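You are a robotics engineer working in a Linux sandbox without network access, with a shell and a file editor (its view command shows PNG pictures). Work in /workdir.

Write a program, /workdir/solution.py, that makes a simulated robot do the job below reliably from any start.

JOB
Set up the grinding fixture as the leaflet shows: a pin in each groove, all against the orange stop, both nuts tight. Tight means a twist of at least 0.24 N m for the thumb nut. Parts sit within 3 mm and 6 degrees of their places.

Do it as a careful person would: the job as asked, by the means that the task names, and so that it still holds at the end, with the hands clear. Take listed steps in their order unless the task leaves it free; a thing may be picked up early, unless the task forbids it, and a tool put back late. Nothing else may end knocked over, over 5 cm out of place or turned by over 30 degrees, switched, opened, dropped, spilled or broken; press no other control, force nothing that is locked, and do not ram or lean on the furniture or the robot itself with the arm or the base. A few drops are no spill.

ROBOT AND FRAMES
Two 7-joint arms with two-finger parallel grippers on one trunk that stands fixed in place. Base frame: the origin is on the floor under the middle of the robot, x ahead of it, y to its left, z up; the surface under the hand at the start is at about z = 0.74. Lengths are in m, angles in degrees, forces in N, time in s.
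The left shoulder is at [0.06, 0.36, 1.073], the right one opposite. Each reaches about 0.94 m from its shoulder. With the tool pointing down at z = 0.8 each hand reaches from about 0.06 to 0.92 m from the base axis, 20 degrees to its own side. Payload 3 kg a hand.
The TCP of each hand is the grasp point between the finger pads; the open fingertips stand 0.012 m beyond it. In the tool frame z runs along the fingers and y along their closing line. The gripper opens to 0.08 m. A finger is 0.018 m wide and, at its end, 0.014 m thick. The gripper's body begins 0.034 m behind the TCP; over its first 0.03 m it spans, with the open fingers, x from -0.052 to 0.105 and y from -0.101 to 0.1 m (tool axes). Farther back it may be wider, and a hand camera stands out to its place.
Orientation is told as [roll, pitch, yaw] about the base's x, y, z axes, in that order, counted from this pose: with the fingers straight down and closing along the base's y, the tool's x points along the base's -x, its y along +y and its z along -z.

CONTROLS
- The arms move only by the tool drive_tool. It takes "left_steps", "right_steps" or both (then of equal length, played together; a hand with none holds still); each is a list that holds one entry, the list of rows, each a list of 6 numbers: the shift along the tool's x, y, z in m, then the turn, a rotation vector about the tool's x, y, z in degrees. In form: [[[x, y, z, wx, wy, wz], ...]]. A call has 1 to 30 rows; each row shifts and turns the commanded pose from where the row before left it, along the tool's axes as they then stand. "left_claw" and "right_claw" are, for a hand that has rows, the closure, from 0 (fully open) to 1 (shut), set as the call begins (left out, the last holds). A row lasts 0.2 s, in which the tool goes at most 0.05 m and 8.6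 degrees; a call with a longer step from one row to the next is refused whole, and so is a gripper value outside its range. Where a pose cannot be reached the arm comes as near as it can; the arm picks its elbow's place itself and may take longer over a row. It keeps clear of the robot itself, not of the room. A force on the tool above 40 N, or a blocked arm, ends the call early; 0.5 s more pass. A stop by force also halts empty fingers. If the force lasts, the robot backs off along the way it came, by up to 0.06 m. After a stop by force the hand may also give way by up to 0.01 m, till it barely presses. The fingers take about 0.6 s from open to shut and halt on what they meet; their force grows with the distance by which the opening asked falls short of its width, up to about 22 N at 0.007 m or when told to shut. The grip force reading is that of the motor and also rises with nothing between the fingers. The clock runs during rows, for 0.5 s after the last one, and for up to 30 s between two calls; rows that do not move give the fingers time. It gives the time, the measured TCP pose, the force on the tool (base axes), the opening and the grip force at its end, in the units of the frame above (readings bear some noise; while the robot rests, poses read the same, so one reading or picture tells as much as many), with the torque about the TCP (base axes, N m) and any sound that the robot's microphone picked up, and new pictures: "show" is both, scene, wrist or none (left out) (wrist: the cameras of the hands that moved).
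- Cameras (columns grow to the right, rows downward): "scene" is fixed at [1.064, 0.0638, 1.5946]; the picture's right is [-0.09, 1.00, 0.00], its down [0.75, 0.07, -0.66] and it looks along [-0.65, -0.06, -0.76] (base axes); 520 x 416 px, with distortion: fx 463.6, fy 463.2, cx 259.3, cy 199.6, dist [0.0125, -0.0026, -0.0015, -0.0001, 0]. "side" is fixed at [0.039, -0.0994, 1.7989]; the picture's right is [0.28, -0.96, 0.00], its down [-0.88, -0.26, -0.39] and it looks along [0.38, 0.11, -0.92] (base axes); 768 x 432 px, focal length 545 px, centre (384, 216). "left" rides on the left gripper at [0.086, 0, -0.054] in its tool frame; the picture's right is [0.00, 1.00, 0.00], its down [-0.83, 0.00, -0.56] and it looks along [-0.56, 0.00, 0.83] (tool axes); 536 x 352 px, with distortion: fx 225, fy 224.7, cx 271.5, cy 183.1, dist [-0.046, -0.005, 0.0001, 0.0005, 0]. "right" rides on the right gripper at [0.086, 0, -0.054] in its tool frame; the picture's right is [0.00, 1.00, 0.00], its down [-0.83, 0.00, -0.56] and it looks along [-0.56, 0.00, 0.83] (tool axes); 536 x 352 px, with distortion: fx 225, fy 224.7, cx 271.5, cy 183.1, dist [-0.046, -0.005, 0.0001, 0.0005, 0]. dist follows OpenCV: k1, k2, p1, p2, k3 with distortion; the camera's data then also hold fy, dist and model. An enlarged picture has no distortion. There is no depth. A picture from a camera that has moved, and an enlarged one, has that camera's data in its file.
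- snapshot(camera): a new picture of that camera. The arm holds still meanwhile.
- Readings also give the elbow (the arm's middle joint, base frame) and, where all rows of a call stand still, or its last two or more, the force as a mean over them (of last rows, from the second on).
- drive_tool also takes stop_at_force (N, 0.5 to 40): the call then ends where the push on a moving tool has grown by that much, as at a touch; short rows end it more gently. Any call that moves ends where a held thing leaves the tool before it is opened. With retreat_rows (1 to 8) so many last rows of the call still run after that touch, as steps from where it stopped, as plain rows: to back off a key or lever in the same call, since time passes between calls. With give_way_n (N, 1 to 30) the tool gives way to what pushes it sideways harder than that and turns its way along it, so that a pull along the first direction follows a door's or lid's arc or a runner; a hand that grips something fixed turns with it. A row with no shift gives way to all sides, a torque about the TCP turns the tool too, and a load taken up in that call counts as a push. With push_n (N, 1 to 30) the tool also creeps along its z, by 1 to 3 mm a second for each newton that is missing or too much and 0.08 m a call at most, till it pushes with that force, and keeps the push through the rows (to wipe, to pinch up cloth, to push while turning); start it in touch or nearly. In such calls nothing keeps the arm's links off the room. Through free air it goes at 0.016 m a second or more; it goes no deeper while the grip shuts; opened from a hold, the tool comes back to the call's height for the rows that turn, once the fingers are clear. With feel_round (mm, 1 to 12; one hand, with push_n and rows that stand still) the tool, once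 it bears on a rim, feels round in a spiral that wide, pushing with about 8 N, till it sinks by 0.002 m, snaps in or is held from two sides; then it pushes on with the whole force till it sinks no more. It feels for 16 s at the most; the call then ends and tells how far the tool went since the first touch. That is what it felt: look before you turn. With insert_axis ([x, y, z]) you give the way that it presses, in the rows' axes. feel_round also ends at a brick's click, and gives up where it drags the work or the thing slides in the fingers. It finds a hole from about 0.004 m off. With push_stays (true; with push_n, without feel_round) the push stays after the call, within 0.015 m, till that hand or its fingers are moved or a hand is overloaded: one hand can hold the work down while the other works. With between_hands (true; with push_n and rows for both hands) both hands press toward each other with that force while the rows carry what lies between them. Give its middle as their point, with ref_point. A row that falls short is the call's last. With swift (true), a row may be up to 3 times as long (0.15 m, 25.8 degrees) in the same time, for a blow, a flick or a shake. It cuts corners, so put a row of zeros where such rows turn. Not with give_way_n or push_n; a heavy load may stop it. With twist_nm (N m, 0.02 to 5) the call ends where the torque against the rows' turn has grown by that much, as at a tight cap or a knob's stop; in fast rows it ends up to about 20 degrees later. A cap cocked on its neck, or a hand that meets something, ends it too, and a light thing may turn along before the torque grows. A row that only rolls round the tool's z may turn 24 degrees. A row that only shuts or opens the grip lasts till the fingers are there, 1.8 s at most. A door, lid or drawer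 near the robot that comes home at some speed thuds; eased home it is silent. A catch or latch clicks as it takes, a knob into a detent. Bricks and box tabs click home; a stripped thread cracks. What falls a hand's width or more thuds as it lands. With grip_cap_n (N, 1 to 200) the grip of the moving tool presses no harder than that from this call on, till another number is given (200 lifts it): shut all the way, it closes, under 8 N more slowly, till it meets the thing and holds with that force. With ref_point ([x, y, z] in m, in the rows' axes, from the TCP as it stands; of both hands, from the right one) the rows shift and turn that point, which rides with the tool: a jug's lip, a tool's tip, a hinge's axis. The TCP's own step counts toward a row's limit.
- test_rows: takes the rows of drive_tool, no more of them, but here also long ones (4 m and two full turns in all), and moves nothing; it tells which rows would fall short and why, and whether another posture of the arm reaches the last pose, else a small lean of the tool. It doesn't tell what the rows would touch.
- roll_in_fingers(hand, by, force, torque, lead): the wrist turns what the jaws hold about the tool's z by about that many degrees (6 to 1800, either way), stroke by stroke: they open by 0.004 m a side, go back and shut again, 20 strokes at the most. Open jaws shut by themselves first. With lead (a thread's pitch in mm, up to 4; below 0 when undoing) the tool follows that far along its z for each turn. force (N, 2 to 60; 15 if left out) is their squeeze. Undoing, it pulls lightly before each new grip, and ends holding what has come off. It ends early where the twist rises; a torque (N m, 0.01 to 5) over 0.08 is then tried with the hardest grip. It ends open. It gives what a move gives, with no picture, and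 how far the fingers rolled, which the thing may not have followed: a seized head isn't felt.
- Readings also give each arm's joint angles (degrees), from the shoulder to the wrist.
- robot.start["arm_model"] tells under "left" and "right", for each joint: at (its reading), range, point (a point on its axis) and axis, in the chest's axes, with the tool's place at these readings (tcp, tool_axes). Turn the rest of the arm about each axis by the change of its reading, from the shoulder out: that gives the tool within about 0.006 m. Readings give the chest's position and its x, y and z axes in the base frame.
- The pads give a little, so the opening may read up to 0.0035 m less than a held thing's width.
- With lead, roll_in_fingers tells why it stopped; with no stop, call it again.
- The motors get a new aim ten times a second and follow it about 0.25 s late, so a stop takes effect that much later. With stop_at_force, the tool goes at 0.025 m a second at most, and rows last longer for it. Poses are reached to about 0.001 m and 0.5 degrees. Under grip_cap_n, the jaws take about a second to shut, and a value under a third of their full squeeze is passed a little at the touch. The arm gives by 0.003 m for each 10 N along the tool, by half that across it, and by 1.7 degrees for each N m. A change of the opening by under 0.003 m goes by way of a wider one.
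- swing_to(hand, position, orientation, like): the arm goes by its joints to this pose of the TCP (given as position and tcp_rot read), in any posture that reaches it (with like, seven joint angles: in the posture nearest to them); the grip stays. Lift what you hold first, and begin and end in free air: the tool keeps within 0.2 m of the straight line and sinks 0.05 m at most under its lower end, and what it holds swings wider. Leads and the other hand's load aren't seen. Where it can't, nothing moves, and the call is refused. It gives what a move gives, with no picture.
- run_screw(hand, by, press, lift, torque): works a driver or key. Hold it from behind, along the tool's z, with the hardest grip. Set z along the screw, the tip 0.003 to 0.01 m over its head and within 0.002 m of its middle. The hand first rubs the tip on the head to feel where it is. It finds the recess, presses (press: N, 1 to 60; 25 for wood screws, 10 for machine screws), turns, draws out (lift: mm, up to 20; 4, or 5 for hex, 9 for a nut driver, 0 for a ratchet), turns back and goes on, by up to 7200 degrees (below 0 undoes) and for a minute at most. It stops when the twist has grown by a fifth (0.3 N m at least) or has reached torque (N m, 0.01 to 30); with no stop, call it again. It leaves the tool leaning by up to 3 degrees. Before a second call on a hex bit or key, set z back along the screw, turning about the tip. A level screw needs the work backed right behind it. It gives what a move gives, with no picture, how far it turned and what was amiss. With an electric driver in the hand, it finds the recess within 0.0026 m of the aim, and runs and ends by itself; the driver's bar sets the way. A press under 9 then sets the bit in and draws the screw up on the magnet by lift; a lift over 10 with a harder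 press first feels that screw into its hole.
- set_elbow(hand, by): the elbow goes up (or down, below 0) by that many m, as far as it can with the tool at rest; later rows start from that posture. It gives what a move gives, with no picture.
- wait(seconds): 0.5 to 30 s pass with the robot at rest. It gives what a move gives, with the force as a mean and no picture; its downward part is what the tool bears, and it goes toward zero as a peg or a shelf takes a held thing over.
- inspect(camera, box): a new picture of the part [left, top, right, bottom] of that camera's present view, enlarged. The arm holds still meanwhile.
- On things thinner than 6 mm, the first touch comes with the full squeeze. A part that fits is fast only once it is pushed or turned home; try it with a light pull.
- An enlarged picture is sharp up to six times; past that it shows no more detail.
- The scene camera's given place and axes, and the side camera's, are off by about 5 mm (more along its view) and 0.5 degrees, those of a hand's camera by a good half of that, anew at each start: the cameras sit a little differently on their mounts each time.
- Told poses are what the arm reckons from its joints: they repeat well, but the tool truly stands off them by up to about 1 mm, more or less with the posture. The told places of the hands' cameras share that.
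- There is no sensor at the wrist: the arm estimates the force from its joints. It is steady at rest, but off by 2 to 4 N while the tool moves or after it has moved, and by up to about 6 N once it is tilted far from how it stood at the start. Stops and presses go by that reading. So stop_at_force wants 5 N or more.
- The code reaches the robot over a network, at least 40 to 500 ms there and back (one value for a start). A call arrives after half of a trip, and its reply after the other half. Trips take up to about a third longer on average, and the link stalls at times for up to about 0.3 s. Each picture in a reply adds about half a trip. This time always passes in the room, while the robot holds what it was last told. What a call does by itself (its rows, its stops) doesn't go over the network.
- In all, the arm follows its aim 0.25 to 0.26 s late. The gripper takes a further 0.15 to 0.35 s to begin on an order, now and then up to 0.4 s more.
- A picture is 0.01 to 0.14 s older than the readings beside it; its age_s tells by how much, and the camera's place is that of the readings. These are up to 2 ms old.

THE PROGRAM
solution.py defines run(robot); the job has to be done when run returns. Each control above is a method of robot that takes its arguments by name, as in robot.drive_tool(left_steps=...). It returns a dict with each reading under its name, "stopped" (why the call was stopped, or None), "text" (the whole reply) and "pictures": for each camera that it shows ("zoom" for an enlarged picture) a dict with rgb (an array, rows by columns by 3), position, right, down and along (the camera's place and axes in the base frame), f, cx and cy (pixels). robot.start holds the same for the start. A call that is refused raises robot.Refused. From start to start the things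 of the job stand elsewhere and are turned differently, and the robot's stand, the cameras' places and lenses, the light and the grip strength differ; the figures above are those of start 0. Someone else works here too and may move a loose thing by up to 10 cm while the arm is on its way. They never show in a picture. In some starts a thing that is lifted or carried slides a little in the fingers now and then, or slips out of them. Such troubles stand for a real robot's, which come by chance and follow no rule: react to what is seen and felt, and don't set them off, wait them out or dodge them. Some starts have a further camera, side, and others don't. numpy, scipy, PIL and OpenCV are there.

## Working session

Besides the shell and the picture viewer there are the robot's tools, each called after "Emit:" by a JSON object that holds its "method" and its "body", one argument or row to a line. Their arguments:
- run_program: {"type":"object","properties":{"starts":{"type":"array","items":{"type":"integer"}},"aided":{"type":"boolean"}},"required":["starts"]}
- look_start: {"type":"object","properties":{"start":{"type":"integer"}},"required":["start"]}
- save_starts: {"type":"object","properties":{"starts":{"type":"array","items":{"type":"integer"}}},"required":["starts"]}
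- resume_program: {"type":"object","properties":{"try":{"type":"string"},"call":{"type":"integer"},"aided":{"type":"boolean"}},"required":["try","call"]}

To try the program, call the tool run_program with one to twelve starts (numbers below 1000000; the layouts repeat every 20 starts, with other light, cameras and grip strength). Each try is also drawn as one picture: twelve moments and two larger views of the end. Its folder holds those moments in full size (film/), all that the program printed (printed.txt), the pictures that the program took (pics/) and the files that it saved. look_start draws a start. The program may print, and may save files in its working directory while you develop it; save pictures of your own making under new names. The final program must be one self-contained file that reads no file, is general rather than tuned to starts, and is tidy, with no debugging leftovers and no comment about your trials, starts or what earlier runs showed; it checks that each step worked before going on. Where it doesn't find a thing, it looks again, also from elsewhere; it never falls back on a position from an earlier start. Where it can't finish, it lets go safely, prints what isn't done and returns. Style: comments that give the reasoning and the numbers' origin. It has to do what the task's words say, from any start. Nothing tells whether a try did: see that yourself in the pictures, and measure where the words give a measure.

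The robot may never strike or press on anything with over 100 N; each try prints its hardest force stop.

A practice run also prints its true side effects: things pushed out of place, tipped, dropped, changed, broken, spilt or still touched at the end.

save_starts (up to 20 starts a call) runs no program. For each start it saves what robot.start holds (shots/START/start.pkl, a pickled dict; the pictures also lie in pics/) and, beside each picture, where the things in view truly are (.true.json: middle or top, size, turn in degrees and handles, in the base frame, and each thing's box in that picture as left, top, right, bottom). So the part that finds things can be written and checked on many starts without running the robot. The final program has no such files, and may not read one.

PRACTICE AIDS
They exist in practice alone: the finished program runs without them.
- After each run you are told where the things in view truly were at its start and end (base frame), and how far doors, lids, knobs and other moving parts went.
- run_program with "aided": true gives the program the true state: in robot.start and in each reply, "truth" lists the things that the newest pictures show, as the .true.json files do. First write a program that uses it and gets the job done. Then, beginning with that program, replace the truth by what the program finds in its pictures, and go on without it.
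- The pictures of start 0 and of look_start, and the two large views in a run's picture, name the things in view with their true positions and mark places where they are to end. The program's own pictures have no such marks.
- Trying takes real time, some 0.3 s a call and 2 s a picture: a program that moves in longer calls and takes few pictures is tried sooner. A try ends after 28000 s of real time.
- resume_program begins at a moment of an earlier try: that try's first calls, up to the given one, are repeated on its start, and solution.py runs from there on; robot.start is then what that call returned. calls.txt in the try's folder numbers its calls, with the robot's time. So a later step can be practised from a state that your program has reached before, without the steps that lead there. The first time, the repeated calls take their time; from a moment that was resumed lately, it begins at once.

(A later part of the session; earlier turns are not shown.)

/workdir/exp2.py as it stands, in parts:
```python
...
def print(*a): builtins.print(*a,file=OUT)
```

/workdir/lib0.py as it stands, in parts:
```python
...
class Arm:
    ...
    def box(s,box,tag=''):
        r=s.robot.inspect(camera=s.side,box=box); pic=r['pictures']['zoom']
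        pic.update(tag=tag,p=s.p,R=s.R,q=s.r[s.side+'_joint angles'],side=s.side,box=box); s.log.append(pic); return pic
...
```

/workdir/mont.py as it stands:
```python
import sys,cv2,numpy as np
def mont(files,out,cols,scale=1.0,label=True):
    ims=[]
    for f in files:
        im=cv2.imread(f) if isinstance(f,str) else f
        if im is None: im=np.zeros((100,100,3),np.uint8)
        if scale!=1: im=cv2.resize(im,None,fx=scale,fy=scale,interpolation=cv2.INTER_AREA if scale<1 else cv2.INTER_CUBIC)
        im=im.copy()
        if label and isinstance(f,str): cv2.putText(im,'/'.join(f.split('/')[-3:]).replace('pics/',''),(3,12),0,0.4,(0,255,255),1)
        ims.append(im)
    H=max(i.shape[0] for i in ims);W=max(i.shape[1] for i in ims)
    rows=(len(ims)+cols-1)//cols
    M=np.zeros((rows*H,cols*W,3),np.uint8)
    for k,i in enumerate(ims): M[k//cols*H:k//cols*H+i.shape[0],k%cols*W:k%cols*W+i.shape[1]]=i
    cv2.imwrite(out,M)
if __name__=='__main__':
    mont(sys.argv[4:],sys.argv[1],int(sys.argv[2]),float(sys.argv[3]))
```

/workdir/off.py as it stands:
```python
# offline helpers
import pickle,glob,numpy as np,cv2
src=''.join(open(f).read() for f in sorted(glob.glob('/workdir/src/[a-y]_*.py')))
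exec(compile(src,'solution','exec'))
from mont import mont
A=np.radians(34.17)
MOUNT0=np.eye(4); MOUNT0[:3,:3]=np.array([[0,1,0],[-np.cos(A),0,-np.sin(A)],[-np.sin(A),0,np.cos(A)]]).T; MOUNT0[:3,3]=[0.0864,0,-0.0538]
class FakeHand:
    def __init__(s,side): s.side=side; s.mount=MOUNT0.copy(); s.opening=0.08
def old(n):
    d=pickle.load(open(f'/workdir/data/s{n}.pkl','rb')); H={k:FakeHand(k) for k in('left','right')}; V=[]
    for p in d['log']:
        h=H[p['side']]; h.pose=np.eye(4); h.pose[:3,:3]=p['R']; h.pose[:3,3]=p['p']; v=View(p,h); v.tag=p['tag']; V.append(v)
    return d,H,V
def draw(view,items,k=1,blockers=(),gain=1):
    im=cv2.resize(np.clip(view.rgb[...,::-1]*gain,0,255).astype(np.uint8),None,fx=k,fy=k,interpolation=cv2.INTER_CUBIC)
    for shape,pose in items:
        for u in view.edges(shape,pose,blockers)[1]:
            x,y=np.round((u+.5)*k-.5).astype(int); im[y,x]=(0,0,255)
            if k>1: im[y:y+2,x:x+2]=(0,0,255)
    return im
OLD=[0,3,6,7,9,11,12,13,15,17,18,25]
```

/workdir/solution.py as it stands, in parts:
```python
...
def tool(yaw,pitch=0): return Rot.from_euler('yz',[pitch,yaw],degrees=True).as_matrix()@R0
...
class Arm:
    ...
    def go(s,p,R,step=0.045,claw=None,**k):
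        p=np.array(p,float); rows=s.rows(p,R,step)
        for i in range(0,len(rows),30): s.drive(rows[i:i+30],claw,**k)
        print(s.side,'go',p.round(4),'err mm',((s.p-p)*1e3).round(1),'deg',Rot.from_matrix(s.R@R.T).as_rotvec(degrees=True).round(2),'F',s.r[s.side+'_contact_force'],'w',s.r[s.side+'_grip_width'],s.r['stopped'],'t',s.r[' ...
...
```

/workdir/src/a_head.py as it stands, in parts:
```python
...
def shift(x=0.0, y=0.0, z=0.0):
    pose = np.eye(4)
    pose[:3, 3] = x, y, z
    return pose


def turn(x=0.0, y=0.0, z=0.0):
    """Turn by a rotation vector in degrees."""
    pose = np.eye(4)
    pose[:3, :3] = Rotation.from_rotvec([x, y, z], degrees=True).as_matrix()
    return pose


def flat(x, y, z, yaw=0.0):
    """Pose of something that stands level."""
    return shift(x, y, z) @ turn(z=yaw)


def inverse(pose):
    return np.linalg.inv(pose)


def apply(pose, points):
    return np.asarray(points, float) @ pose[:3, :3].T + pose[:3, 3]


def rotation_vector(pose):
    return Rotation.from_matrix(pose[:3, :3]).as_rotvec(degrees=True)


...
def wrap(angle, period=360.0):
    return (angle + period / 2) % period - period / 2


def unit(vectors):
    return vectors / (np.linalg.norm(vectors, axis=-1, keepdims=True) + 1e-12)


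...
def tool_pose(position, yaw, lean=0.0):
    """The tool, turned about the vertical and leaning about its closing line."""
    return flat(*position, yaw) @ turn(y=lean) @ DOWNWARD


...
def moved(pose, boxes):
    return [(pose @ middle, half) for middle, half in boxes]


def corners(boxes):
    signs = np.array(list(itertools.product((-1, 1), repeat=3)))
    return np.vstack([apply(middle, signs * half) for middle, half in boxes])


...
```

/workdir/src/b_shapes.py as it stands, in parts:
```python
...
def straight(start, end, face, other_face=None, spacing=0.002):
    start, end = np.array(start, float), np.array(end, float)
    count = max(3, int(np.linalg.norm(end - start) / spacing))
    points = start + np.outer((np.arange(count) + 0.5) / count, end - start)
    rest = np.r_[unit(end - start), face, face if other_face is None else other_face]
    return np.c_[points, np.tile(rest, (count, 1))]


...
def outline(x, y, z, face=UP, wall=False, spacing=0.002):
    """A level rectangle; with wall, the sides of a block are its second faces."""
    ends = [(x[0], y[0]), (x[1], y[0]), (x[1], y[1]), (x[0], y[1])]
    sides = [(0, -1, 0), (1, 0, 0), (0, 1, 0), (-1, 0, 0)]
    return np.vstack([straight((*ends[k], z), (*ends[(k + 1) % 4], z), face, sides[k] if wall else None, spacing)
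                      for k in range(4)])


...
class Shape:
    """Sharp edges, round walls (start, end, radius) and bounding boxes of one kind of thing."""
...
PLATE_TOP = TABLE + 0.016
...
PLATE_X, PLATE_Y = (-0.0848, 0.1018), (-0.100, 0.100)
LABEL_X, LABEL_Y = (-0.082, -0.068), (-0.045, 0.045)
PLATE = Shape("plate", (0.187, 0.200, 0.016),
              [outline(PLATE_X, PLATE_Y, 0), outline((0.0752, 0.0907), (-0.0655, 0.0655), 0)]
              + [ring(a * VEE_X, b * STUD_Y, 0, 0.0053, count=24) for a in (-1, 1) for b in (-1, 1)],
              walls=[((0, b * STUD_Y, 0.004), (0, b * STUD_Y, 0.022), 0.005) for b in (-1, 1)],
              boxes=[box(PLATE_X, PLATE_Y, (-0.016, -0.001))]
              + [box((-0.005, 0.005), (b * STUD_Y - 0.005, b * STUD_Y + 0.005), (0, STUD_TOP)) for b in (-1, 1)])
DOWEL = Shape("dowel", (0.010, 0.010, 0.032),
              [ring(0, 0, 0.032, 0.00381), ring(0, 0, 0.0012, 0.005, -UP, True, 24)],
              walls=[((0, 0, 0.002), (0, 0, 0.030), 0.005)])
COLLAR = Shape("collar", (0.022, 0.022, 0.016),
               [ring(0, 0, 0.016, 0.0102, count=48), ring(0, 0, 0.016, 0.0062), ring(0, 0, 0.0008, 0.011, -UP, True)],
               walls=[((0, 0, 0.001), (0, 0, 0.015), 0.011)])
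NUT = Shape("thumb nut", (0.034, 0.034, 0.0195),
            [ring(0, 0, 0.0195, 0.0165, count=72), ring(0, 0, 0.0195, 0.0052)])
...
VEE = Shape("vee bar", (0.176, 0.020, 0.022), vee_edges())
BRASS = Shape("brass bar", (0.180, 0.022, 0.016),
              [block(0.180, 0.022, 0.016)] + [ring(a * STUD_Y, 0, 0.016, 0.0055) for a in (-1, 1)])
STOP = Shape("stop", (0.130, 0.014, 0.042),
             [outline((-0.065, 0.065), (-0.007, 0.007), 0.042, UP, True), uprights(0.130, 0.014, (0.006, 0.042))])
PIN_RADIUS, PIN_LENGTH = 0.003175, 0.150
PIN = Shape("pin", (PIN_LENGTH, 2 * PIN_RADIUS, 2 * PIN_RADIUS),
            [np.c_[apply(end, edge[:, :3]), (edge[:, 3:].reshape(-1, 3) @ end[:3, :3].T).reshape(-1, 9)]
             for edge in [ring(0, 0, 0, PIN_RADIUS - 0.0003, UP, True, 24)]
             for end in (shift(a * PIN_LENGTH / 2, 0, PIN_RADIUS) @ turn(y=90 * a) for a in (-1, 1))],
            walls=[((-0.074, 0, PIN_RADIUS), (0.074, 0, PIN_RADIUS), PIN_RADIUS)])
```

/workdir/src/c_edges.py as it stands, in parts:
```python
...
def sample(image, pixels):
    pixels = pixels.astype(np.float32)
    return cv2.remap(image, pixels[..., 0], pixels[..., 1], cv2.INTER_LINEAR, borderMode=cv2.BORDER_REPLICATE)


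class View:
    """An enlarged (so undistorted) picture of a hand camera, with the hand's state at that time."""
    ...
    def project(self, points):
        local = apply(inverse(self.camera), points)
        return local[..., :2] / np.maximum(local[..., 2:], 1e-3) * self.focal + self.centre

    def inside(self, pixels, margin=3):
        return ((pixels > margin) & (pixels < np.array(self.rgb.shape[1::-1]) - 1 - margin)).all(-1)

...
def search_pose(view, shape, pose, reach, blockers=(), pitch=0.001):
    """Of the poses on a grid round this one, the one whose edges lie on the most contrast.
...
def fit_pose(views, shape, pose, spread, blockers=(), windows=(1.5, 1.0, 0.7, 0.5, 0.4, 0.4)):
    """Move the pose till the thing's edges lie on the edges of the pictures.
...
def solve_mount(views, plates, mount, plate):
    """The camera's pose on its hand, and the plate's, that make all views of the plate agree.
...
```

```bash
cd /workdir; cat >> src/b_shapes.py <<'E'

# The rack's frame has x along the pins, which lie 28 mm apart in two combs.
RACK_PLACES = (np.arange(6) - 2.5) * 0.028
RACK_BED = 0.0238                        # height of a pin's underside in the rack
RACK = Shape("pin rack", (0.110, 0.174, 0.030),
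             [outline(sorted((a * 0.041, a * 0.055)), (max(y - 0.0085, -0.087), min(y + 0.0085, 0.087)), 0.030)
              for a in (-1, 1) for y in (np.arange(7) - 3) * 0.028],
             walls=[((-0.070, y, 0.027), (0.070, y, 0.027), PIN_RADIUS) for y in RACK_PLACES],
             boxes=[box((-0.055, 0.055), (-0.087, 0.087), (0, 0.010))]
             + [box((a * 0.041, a * 0.055), (-0.087, 0.087), (0, 0.030)) for a in (-1, 1)])

# The leaflet's frame lies on the middle of its foot; it is 0.42 m wide and leans back by 31 degrees.
LEAFLET = Shape("leaflet", (0.02, 0.42, 0.0), [straight((0, -0.21, 0), (0, 0.21, 0), UP)],
                boxes=moved(turn(y=31), [box((0, 0.03), (-0.212, 0.212), (0, 0.30))])
                + [box((0.06, 0.30), (-0.212, 0.212), (0, 0.09)), box((0.14, 0.25), (-0.212, 0.212), (0, 0.23))])
E
cat > src/d_find.py <<'E'


# ---------------------------------------------------------------------------------------------
# Finding things by their colour and outline, on maps seen from above
# ---------------------------------------------------------------------------------------------

def ramp(value, low, high):
    return np.clip((value - low) / (high - low), 0, 1)


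def colour_classes(view):
    """For each pixel, from 0 to 1: bare table, grey, black, orange, yellow.

    Colours are ratios of the channels, taken against the green of the table in the same picture,
    so that neither the light nor the camera's cast matters and shadows stay table.
    """
    if not hasattr(view, "classes"):
        red, green, blue = np.log(cv2.GaussianBlur(view.rgb, (0, 0), 0.7) + 5).transpose(2, 0, 1)
        tints = np.stack([green - (red + blue) / 2, red - blue, (red + green + blue) / 3], -1)
        mat = (tints[..., 0] > 0.12) & (abs(tints[..., 1]) < 0.45)
        table = np.median(tints[mat], 0) if mat.mean() > 0.01 else np.array([0.18, 0.0, 4.7])
        greener, warmer, lighter = (tints - table).transpose(2, 0, 1)
        coloured = ramp(warmer, 0.3, 0.7)
        grey = ramp(-greener / table[0], 0.25, 0.7) * (1 - coloured)
        yellow = coloured * ramp(greener, -0.12, -0.02)
        view.classes = np.stack([1 - grey - coloured, grey, grey * ramp(-lighter, 0.15, 0.45),
                                 coloured - yellow, yellow], -1).astype(np.float32)
    return view.classes


BARE, GREY, BLACK, ORANGE, YELLOW = range(5)


class Chart:
    """A grid over a part of the table, on which the views are laid together at any height."""

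    def __init__(self, views, x, y, cell=0.0015):
        self.views, self.cell = views, cell
        self.xy = np.stack(np.meshgrid(np.arange(*x, cell), np.arange(*y, cell), indexing="ij"), -1)

    def layers(self, height):
        """The colour classes at this height as a mean over the views, and how bare the barest view is.

        A thing's top is the same in all views while its sides differ, so tops stand out in the mean.
        """
        points = np.dstack([self.xy, np.full(self.xy.shape[:2], TABLE + height)])
        total, weights = np.zeros(points.shape[:2] + (5,), np.float32), np.zeros(points.shape[:2], np.float32)
        barest = np.zeros_like(weights)
        for view in self.views:
            local = apply(inverse(view.camera), points)
            pixels = view.project(points)
            # The fingers begin 13 degrees below the camera's axis.
            shown = view.inside(pixels) & (local[..., 2] > 0.02) & (local[..., 1] < 0.23 * local[..., 2])
            classes = sample(colour_classes(view), pixels)
            weight = (shown * (np.linalg.norm(local, axis=2) / 0.3) ** -8).astype(np.float32)
            total += classes * weight[..., None]
            weights += weight
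            barest = np.maximum(barest, classes[..., BARE] * shown)
        return total / (weights[..., None] + 1e-12), barest, weights > 0

    def stencil(self, test, radius, yaw):
        """A filter that averages over the points (x, y of the turned thing) that pass the test."""
        span = np.arange(-int(radius / self.cell) - 1, int(radius / self.cell) + 2) * self.cell
        x, y = np.meshgrid(span, span, indexing="ij")
        cos, sin = np.cos(np.radians(yaw)), np.sin(np.radians(yaw))
        mask = test(x * cos + y * sin, y * cos - x * sin).astype(np.float32)
        return mask / mask.sum()

    def within(self, boxes, margin=0.0):
        """The cells under the boxes."""
        mask = np.zeros(self.xy.shape[:2], np.uint8)
        for middle, half in boxes:
            hull = (corners([(middle, half + margin)])[:, :2] - self.xy[0, 0]) / self.cell
            cv2.fillConvexPoly(mask, cv2.convexHull(np.rint(hull[:, ::-1]).astype(np.int32)), 1)
        return mask > 0

    def find(self, look, count, known=(), least=0.3):
        """Up to count (score, x, y, yaw) that match a look, best first, clear of the known boxes."""
        classes, barest, _ = self.layers(look.height)
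        classes[self.within(known, 0.002)] = 0
        classes[..., BARE] = barest
        best, yaws = np.zeros(barest.shape), np.zeros(barest.shape)
        for yaw in look.yaws:
            score = np.prod([cv2.filter2D(np.ascontiguousarray(classes[..., kind]), -1,
                                          self.stencil(test, look.radius, yaw), borderType=cv2.BORDER_CONSTANT)
                             for kind, test in look.zones], 0)
            yaws[score > best] = yaw
            best = np.maximum(best, score)
        found = []
        while len(found) < count and best.max() > least:
            cell = np.unravel_index(best.argmax(), best.shape)
            found.append((best[cell], *self.xy[cell], yaws[cell]))
            span = np.array(look.size) / 2 + 0.006
            best[self.within(moved(flat(*self.xy[cell], 0, yaws[cell]), [(np.eye(4), np.r_[span, 0])]))] = 0
        return found


def rectangle(x, y):
    return lambda u, v: (u >= x[0]) & (u <= x[1]) & (v >= y[0]) & (v <= y[1])


def frame(x, y, near, far):
    """The band from near to far outside a rectangle."""
    def test(u, v):
        outside = np.maximum(np.maximum(x[0] - u, u - x[1]), np.maximum(y[0] - v, v - y[1]))
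        return (outside >= near) & (outside <= far)
    return test


def annulus(near, far):
    return lambda u, v: (np.hypot(u, v) >= near) & (np.hypot(u, v) <= far)


class Look:
    """How a thing looks from above: zones that should each show one colour class at its top's height."""

    def __init__(self, size, height, zones, yaws=(0,)):
        self.size, self.height, self.zones, self.yaws = size, height, zones, yaws
        self.radius = np.hypot(*size) / 2 + 0.025


def oblong_look(length, width, height, colour):
    x, y = (-length / 2, length / 2), (-width / 2, width / 2)
    return Look((length, width), height, [(colour, rectangle(x, y)), (BARE, frame(x, y, 0.003, 0.009))],
                range(0, 180, 4))


def round_look(shape, bore, rim, colour):
    radius = shape.size[0] / 2
    return Look(shape.size[:2], shape.size[2],
                [(colour, annulus(bore, rim)), (BARE, annulus(radius + 0.003, radius + 0.008))])


LOOKS = {
    PLATE: Look((0.204, 0.200), 0.016, [(GREY, rectangle(PLATE_X, PLATE_Y)), (YELLOW, rectangle(LABEL_X, LABEL_Y)),
                                        (BARE, frame(PLATE_X, PLATE_Y, 0.004, 0.012))], range(0, 360, 4)),
    LEAFLET: Look((0.05, 0.42), 0.0, [(GREY, rectangle((0, 0.012), (-0.21, 0.21))),
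                                      (BARE, lambda u, v: frame((0, 1), (-0.21, 0.21), 0.002, 0.012)(u, v) & (u < 0)),
                                      (BARE, lambda u, v: (abs(abs(v) - 0.225) < 0.01) & (abs(u - 0.006) < 0.006))],
                  range(-40, 41, 1)),
    RACK: Look((0.110, 0.174), 0.030, [(GREY, rectangle((-0.055, 0.055), (-0.087, 0.087))),
                                       (BARE, frame((-0.055, 0.055), (-0.087, 0.087), 0.003, 0.012))], range(0, 180, 3)),
    VEE: oblong_look(*VEE.size, BLACK),
    BRASS: oblong_look(*BRASS.size, YELLOW),
    STOP: oblong_look(*STOP.size, ORANGE),
    NUT: round_look(NUT, 0.006, 0.016, BLACK),
    COLLAR: round_look(COLLAR, 0.006, 0.010, GREY),
    DOWEL: round_look(DOWEL, 0.0, 0.0035, GREY),
}
E
cat >> off.py <<'E'
def old_cal(n):
    import os
    d,H,V=old(n); f=f'/workdir/data/cal{n}.pkl'
    if not os.path.exists(f):
        out={}
        for side in('right','left'):
            vs=[v for v in V if v.tag=='cal' and v.hand.side==side]; plate=flat(*d['C'][:2],PLATE_TOP)
            P=[fit_pose([v],PLATE,search_pose(v,PLATE,plate,[.014,.014,.008,0,0,2],pitch=.002),[.004,.004,.004,1,1,1],windows=(2,1.5,1,.7,.5,.4,.4))[0] for v in vs]
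            out[side]=solve_mount(vs,P,H[side].mount,plate)[:2]
        pickle.dump(out,open(f,'wb'))
    for side,(m,p) in pickle.load(open(f,'rb')).items(): H[side].mount=m; H[side].plate=p
    return d,H,V
NAMES={'steel dowel':DOWEL,'orange end stop':STOP,'pin blank':PIN,'grooved vee bar':VEE,'spacer collar':COLLAR,'brass clamp bar':BRASS}
np.set_printoptions(precision=2,suppress=True,linewidth=200)
E
cat > t5.py <<'E'
from off import *
import time
for n in OLD:
    d,H,V=old_cal(n); vs=[v for v in V if v.tag=='survey']; t0=time.time()
    coarse=Chart(vs,(0.2,1.05),(-0.65,0.65),0.003); fine=Chart(vs,(0.2,1.05),(-0.65,0.65))
    known=[]; line=f'{n}: '
    for shape,cnt,ch in((PLATE,1,coarse),(RACK,1,coarse),(BRASS,1,coarse),(STOP,1,coarse),(VEE,2,coarse),(LEAFLET,1,coarse),(NUT,2,fine),(COLLAR,2,fine),(DOWEL,4,fine)):
        f=ch.find(LOOKS[shape],cnt+1,known,0.05); errs=[]
        for s,x,y,yaw in f[:cnt]:
            known+=moved(flat(x,y,PLATE_TOP if shape is PLATE else TABLE,yaw),shape.boxes)
            tr=[np.hypot(t['centre'][0]-x,t['centre'][1]-y) for t in d['truth'] if NAMES[t['name']] is shape]
            if tr: errs.append(min(tr)*1e3)
            if shape is PLATE: errs.append(np.hypot(*(H['right'].plate[:2,3]-[x,y]))*1e3)
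        line+=f"{shape.name[:3]} {f[cnt-1][0]:.2f}/{f[cnt][0] if len(f)>cnt else 0:.2f}"+(f" e{max(errs):.0f}" if errs else '')+(f" ({f[0][1]:.3f} {f[0][2]:.3f} {f[0][3]:.0f})" if shape is LEAFLET else '')+'|'
    print(line,'%.0fs'%(time.time()-t0))
E
python3 t5.py
```

```text
0: pla 0.91/0.10 e0|pin 0.84/0.65|bra 0.98/0.42 e2|sto 0.97/0.45 e2|vee 0.90/0.53 e2|lea 0.97/0.50 (0.716 0.085 6)|thu 0.93/0.53|col 1.00/0.54 e1|dow 0.93/0.88 e1| 6s
3: pla 0.79/0.09 e2|pin 0.87/0.56|bra 0.90/0.41 e4|sto 0.83/0.38 e4|vee 0.86/0.47 e3|lea 0.98/0.48 (0.773 0.022 -10)|thu 0.96/0.48|col 1.00/0.55 e1|dow 0.95/0.95 e259| 6s
6: pla 0.75/0.21 e2|pin 0.73/0.46|bra 0.97/0.43 e1|sto 0.72/0.35 e4|vee 0.87/0.42 e5|lea 0.98/0.45 (0.929 0.016 -1)|thu 0.93/0.34|col 1.00/0.56 e1|dow 0.95/0.93 e360| 6s
7: pla 0.79/0.16 e2|pin 0.69/0.45|bra 0.98/0.43 e3|sto 0.88/0.35 e4|vee 0.69/0.40 e20|lea 0.96/0.42 (0.914 0.052 4)|thu 0.95/0.30|col 1.00/0.56 e1|dow 0.96/0.92 e3| 6s
9: pla 0.79/0.26 e1|pin 0.82/0.44|bra 0.94/0.42 e4|sto 0.99/0.44 e0|vee 0.85/0.50 e1|lea 0.97/0.46 (0.851 -0.005 6)|thu 0.97/0.50|col 1.00/0.55 e1|dow 0.98/0.94 e2| 7s
11: pla 0.83/0.18 e2|pin 0.76/0.46|bra 0.89/0.44 e3|sto 0.94/0.42 e2|vee 0.86/0.42 e3|lea 0.40/0.33 (0.575 0.088 1)|thu 0.95/0.30|col 1.00/0.42 e1|dow 0.72/0.70 e397| 7s
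12: pla 0.80/0.18 e1|pin 0.84/0.50|bra 0.88/0.41 e0|sto 0.86/0.40 e4|vee 0.85/0.45 e5|lea 0.97/0.45 (0.824 -0.053 4)|thu 0.86/0.44|col 0.99/0.56 e1|dow 0.95/0.95 e347| 7s
13: pla 0.84/0.12 e2|pin 0.86/0.53|bra 0.98/0.42 e0|sto 0.97/0.41 e1|vee 0.89/0.56 e3|lea 0.99/0.44 (0.785 -0.053 -2)|thu 0.92/0.55|col 1.00/0.56 e1|dow 0.95/0.95 e227| 6s
15: pla 0.81/0.21 e1|pin 0.86/0.50|bra 0.98/0.44 e0|sto 0.97/0.53 e2|vee 0.89/0.54 e3|lea 0.98/0.47 (0.812 0.004 8)|thu 0.92/0.54|col 1.00/0.55 e1|dow 0.97/0.91 e2| 6s
17: pla 0.88/0.10 e1|pin 0.89/0.65|bra 0.94/0.43 e0|sto 0.87/0.44 e2|vee 0.85/0.56 e4|lea 0.98/0.49 (0.746 -0.044 -8)|thu 0.91/0.59|col 0.99/0.61 e1|dow 0.97/0.96 e180| 6s
18: pla 0.87/0.15 e2|pin 0.78/0.47|bra 0.98/0.43 e2|sto 0.95/0.42 e1|vee 0.90/0.40 e4|lea 0.97/0.59 (0.845 0.133 -6)|thu 0.92/0.25|col 1.00/0.55 e1|dow 0.96/0.94 e1| 6s
25: pla 0.82/0.23 e2|pin 0.86/0.43|bra 0.97/0.42 e1|sto 0.97/0.41 e0|vee 0.85/0.55 e3|lea 0.98/0.40 (0.875 -0.041 12)|thu 0.94/0.54|col 0.99/0.57 e1|dow 0.94/0.93 e2| 6s
```

```bash
cd /workdir; sed -i 's/classes\[..., BARE\] = barest/classes[..., BARE] = (classes[..., BARE] + barest) \/ 2/' src/d_find.py
python3 - <<'E'
s=open('/workdir/src/d_find.py').read()
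s=s.replace("""        classes[self.within(known, 0.002)] = 0
""","""        classes[self.within(known, 0.002), GREY:] = 0
""")
open('/workdir/src/d_find.py','w').write(s)
s=open('/workdir/t5.py').read()
s=s.replace("            tr=[","            if shape is RACK: known+=moved(flat(x,y,TABLE,yaw),[box((-.079,.079),(-.075,.075),(0,.03))])\n            tr=[")
s=s.replace("'')+'|'","'')+(f' @{f[cnt][1]:.2f},{f[cnt][2]:.2f}' if shape is DOWEL else '')+'|'")
open('/workdir/t5.py','w').write(s)
E
python3 t5.py | cut -d'|' -f5,7-
```

```text
vee 0.89/0.52 e2|thu 0.93/0.51|col 0.99/0.54 e1|dow 0.93/0.72 e1 @0.38,0.34| 6s
vee 0.86/0.46 e3|thu 0.95/0.47|col 0.99/0.53 e1|dow 0.93/0.71 e1 @0.43,0.29| 6s
vee 0.84/0.42 e5|thu 0.93/0.33|col 0.94/0.53 e1|dow 0.93/0.71 e1 @0.57,0.29| 6s
vee 0.68/0.40 e20|thu 0.94/0.29|col 0.99/0.53 e1|dow 0.96/0.72 e3 @0.83,0.29| 6s
vee 0.79/0.48 e1|thu 0.96/0.47|col 0.99/0.54 e1|dow 0.96/0.76 e2 @0.47,0.34| 6s
vee 0.86/0.42 e3|thu 0.95/0.30|col 0.99/0.41 e2|dow 0.61/0.56 e397 @0.90,-0.25| 6s
vee 0.80/0.44 e5|thu 0.83/0.41|col 0.95/0.54 e1|dow 0.90/0.76 e2 @0.90,0.41| 7s
vee 0.88/0.54 e3|thu 0.92/0.51|col 1.00/0.53 e1|dow 0.94/0.73 e1 @0.76,-0.26| 7s
vee 0.89/0.52 e3|thu 0.92/0.51|col 1.00/0.54 e1|dow 0.97/0.72 e2 @0.46,0.34| 6s
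vee 0.85/0.54 e4|thu 0.91/0.54|col 0.99/0.56 e1|dow 0.93/0.78 e2 @0.91,0.47| 7s
vee 0.88/0.39 e4|thu 0.92/0.24|col 0.99/0.54 e1|dow 0.96/0.72 e1 @0.81,-0.07| 6s
vee 0.82/0.54 e3|thu 0.94/0.51|col 0.99/0.55 e1|dow 0.94/0.73 e2 @0.47,0.29| 6s
```

```bash
cd /workdir; cat > src/e_hand.py <<'E'


# ---------------------------------------------------------------------------------------------
# One arm with its gripper and camera
# ---------------------------------------------------------------------------------------------

FULL_OPENING = 0.080
STILL = [0.0] * 6


class Hand:
    def __init__(self, robot, side):
        self.robot, self.side, self.reading = robot, side, robot.start
        self.sign = 1 if side == "left" else -1
        self.shoulder = np.array([0.06, self.sign * 0.36, 1.073])
        self.rest = tool_pose((0.35, self.sign * 0.50, 1.05), 0)      # out of the other arm's way
        self.lens = lens = robot.start["pictures"][side]
        camera = np.eye(4)
        camera[:3] = np.c_[lens["right"], lens["down"], lens["along"], lens["position"]]
        self.mount = inverse(self.pose) @ camera
        self.plate = None                # the plate's pose as this arm reckons it

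    @property
    def pose(self):
        pose = shift(*self.reading[self.side + "_position"])
        pose[:3, :3] = Rotation.from_euler("xyz", self.reading[self.side + "_tcp_rot"], degrees=True).as_matrix()
        return pose @ DOWNWARD

    @property
    def opening(self):
        return self.reading[self.side + "_grip_width"]

    def wrist(self, tool):
        """Distance from shoulder to wrist, and the last joint's turn from the middle of its range."""
        back = apply(tool, (0, 0, -0.207)) - self.shoulder       # link lengths from the arm's model
        wrist = back - 0.088 * unit(back - tool[:3, 2] * (back @ tool[:3, 2]))
        yaw = np.degrees(np.arctan2(-tool[0, 1], tool[1, 1]))
        azimuth = np.degrees(np.arctan2(back[1], back[0]))
        return np.linalg.norm(wrist), wrap(yaw - azimuth + self.sign * 45), azimuth

    def yaw(self, tool):
        """The tool's yaw, counted the way round that the last joint can go."""
        _, joint, azimuth = self.wrist(tool)
        return joint + azimuth - self.sign * 45

    def strain(self, tool):
        """0 for an easy pose, more near the arm's limits (0.715 m, 164 degrees), infinite at them."""
        distance, joint, _ = self.wrist(tool)
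        if not 0.225 < distance < 0.705 or abs(joint) > 152:
            return np.inf
        return max(0, distance - 0.675) / 0.01 + max(0, 0.26 - distance) / 0.02 + max(0, abs(joint) - 120) / 20

    def between(self, start, end, step=0.045):
        """Poses along the straight line, no farther apart than a row may go."""
        yaws = self.yaw(start), self.yaw(end)
        tilts = [turn(z=-yaw) @ pose for yaw, pose in zip(yaws, (start, end))]
        tilting = rotation_vector(inverse(tilts[0]) @ tilts[1])
        way = end[:3, 3] - start[:3, 3]
        count = int(max(np.linalg.norm(way) / step, (abs(yaws[1] - yaws[0]) + np.linalg.norm(tilting)) / 8)) + 1
        poses = []
        for part in np.arange(1, count + 1) / count:
            poses.append(turn(z=yaws[0] + part * (yaws[1] - yaws[0])) @ tilts[0] @ turn(*part * tilting))
            poses[-1][:3, 3] = start[:3, 3] + part * way
        return poses

    def call(self, rows, opening=None, **options):
        """Play rows; returns why the call was stopped, or None."""
        if opening is not None:
            options[self.side + "_claw"] = float(np.clip(1 - opening / FULL_OPENING, 0, 1))
        for first in range(0, len(rows), 30):
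            self.reading = self.robot.drive_tool(**{self.side + "_steps": [rows[first:first + 30]]}, **options)
            trace(self, options)  # DEV
            if self.reading["stopped"]:
                break
        return self.reading["stopped"]

    def move(self, *goals, step=0.045, **options):
        """Go through the poses in straight lines, pausing at each so that no corner is cut.

        The rows start from the measured pose, so each move also takes up what the last one missed.
        """
        rows, last = [], self.pose
        for goal in goals:
            for pose in self.between(last, goal, step):
                change = inverse(last) @ pose
                rows.append([*change[:3, 3].tolist(), *rotation_vector(change).tolist()])
                last = pose
            rows.append(STILL)
        return self.call(rows + [STILL], **options)

    def miss(self, goal):
        return np.linalg.norm(self.pose[:3, 3] - goal[:3, 3])

    def set_fingers(self, opening):
        self.call([STILL], opening)

    def look(self, points=None):
        """An enlarged picture of the points, or else of all that the camera sees above the fingers."""
        height, width = self.lens["rgb"].shape[:2]
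        if points is None:
            return [self.picture([left, 0, left + 2 * width // 3, 2 * height // 3]) for left in (0, width // 3)]
        local = apply(inverse(self.pose @ self.mount), points)
        slopes = np.clip(local[:, :2] / np.maximum(local[:, 2:], 0.01), -1.5, 1.5)
        k1, k2 = self.lens.get("dist", (0, 0))[:2]
        square = (slopes ** 2).sum(1, keepdims=True)
        pixels = slopes * (1 + k1 * square + k2 * square ** 2) * self.lens["f"] + [self.lens["cx"], self.lens["cy"]]
        size = np.array([width, height])
        low, high = np.clip(pixels.min(0), 0, size), np.clip(pixels.max(0), 0, size)
        half = np.maximum(high - low, size / 6) / 2            # six times is as sharp as it gets
        middle = np.clip((low + high) / 2, half, size - half)
        return self.picture(np.rint(np.r_[middle - half, middle + half]).astype(int).tolist())

    def picture(self, part):
        return View(self.robot.inspect(camera=self.side, box=part)["pictures"]["zoom"], self)

    def look_at(self, shape, pose, margin=0.008):
        return self.look(corners([(middle, half + margin) for middle, half in moved(pose, shape.boxes)]))
E
cat > src/z_dev.py <<'E'


# DEV-ONLY
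import pickle, time, traceback
DEV_LOG, DEV_VIEWS = [], []
def fmt(v): return np.array2string(np.asarray(v, float), precision=2, suppress_small=True, max_line_width=300)
def dev(*a): DEV_LOG.append(' '.join(fmt(x) if isinstance(x, np.ndarray) else ('%.3f' % x if isinstance(x, float) else str(x)) for x in a))
DEV_CALLS = [0]
def trace(hand, options):
    r = hand.reading; s = hand.side
    dev('   #%d' % DEV_CALLS[0], 't%.0f' % r['time_s'], s[0], r[s + '_position'], r[s + '_tcp_rot'], 'F', r[s + '_contact_force'], 'w', r[s + '_grip_width'], {k: v for k, v in options.items()}, r['stopped'] or '', r.get('sound') or r.get('sounds') or '')
def delta(a, b):
    d = inverse(a) @ b
    return fmt(d[:3, 3] * 1e3) + fmt(rotation_vector(d))
def keep(tag, views, shape=None, pose=None, **more):
    for v in views:
        DEV_VIEWS.append(dict(tag=tag, png=cv2.imencode('.png', v.rgb.astype(np.uint8))[1], f=v.focal, cx=v.centre[0], cy=v.centre[1], side=v.hand.side, tool=v.tool, opening=v.opening, mount=v.hand.mount, plate=v.hand.plate, shape=shape and shape.name, pose=pose, call=DEV_CALLS[0], **more))
class Counting:
    def __init__(s, robot): s.robot = robot; s.start = robot.start; s.Refused = robot.Refused
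    def __getattr__(s, k):
        def f(**kw):
            DEV_CALLS[0] += 1
            r = getattr(s.robot, k)(**kw)
            for line in r['text'].split('\n'):
                if any(w in line.lower() for w in ('sound', 'heard', 'rolled', 'felt', 'short', 'slip')): dev('      TEXT', line[:300])
            return r
        return f
real_run = run
def run(robot):
    t0 = time.time()
    try: real_run(Counting(robot))
    except Exception: dev(traceback.format_exc()); print(traceback.format_exc()[-600:])
    finally:
        dev('real time', time.time() - t0, 'cpu', time.process_time())
        open('dev.txt', 'w').write('\n'.join(DEV_LOG) + '\n'); pickle.dump(DEV_VIEWS, open('views.pkl', 'wb'))
E
cat > build.py <<'E'
import sys,glob,re
final='final' in sys.argv
files=sorted(glob.glob('/workdir/src/[a-y]_*.py'))+([] if final else ['/workdir/src/z_dev.py'])
s=''.join(open(f).read() for f in files)
if final: s=''.join(l for l in s.splitlines(True) if not l.rstrip().endswith('# DEV'))
for a in sys.argv[1:]:
    if a.endswith('.py'): s+='\n'+open(a).read()
compile(s,'s','exec'); open('/workdir/solution.py','w').write(s); print(len(s.splitlines()),'lines')
E
python3 - <<'E'
import pickle
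s=pickle.load(open('/workdir/shots/0/start.pkl','rb'))
print(s.keys()); print({k:v for k,v in s['pictures']['right'].items() if k!='rgb'})
print([ (j['at'],j['range']) for j in s['arm_model']['right']['joints']] if 'joints' in s['arm_model']['right'] else s['arm_model']['right'].keys())
d=pickle.load(open('/workdir/data/s11.pkl','rb')); print([t['centre'] for t in d['truth'] if 'dowel' in t['name']])
E
```

```text
dict_keys(['stopped', 'text', 'time_s', 'left_position', 'left_tcp_rot', 'left_contact_force', 'left_moment', 'left_grip_width', 'left_finger_force', 'left_joint angles', 'left_elbow', 'right_position', 'right_tcp_rot', 'right_contact_force', 'right_moment', 'right_grip_width', 'right_finger_force', 'right_joint angles', 'right_elbow', 'chest position', 'chest axes', 'pictures', 'arm_model'])
{'position': array([ 0.5068, -0.1636,  1.0918]), 'right': array([1.9e-03, 1.0e+00, 8.0e-04]), 'down': array([ 0.8268, -0.002 ,  0.5625]), 'along': array([ 5.625e-01, -5.000e-04, -8.268e-01]), 'f': 225.0, 'cx': 271.5, 'cy': 183.1, 'fy': 224.7, 'dist': array([-0.046 , -0.005 ,  0.0001,  0.0005,  0.    ]), 'model': 'radial', 'age_s': 0.036}
dict_keys(['at', 'range', 'point', 'axis', 'slides', 'tcp', 'tool_axes'])
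[[0.69, 0.35, 0.756], [0.576, -0.04, 0.756], [0.662, 0.209, 0.756], [0.534, 0.04, 0.756]]
```

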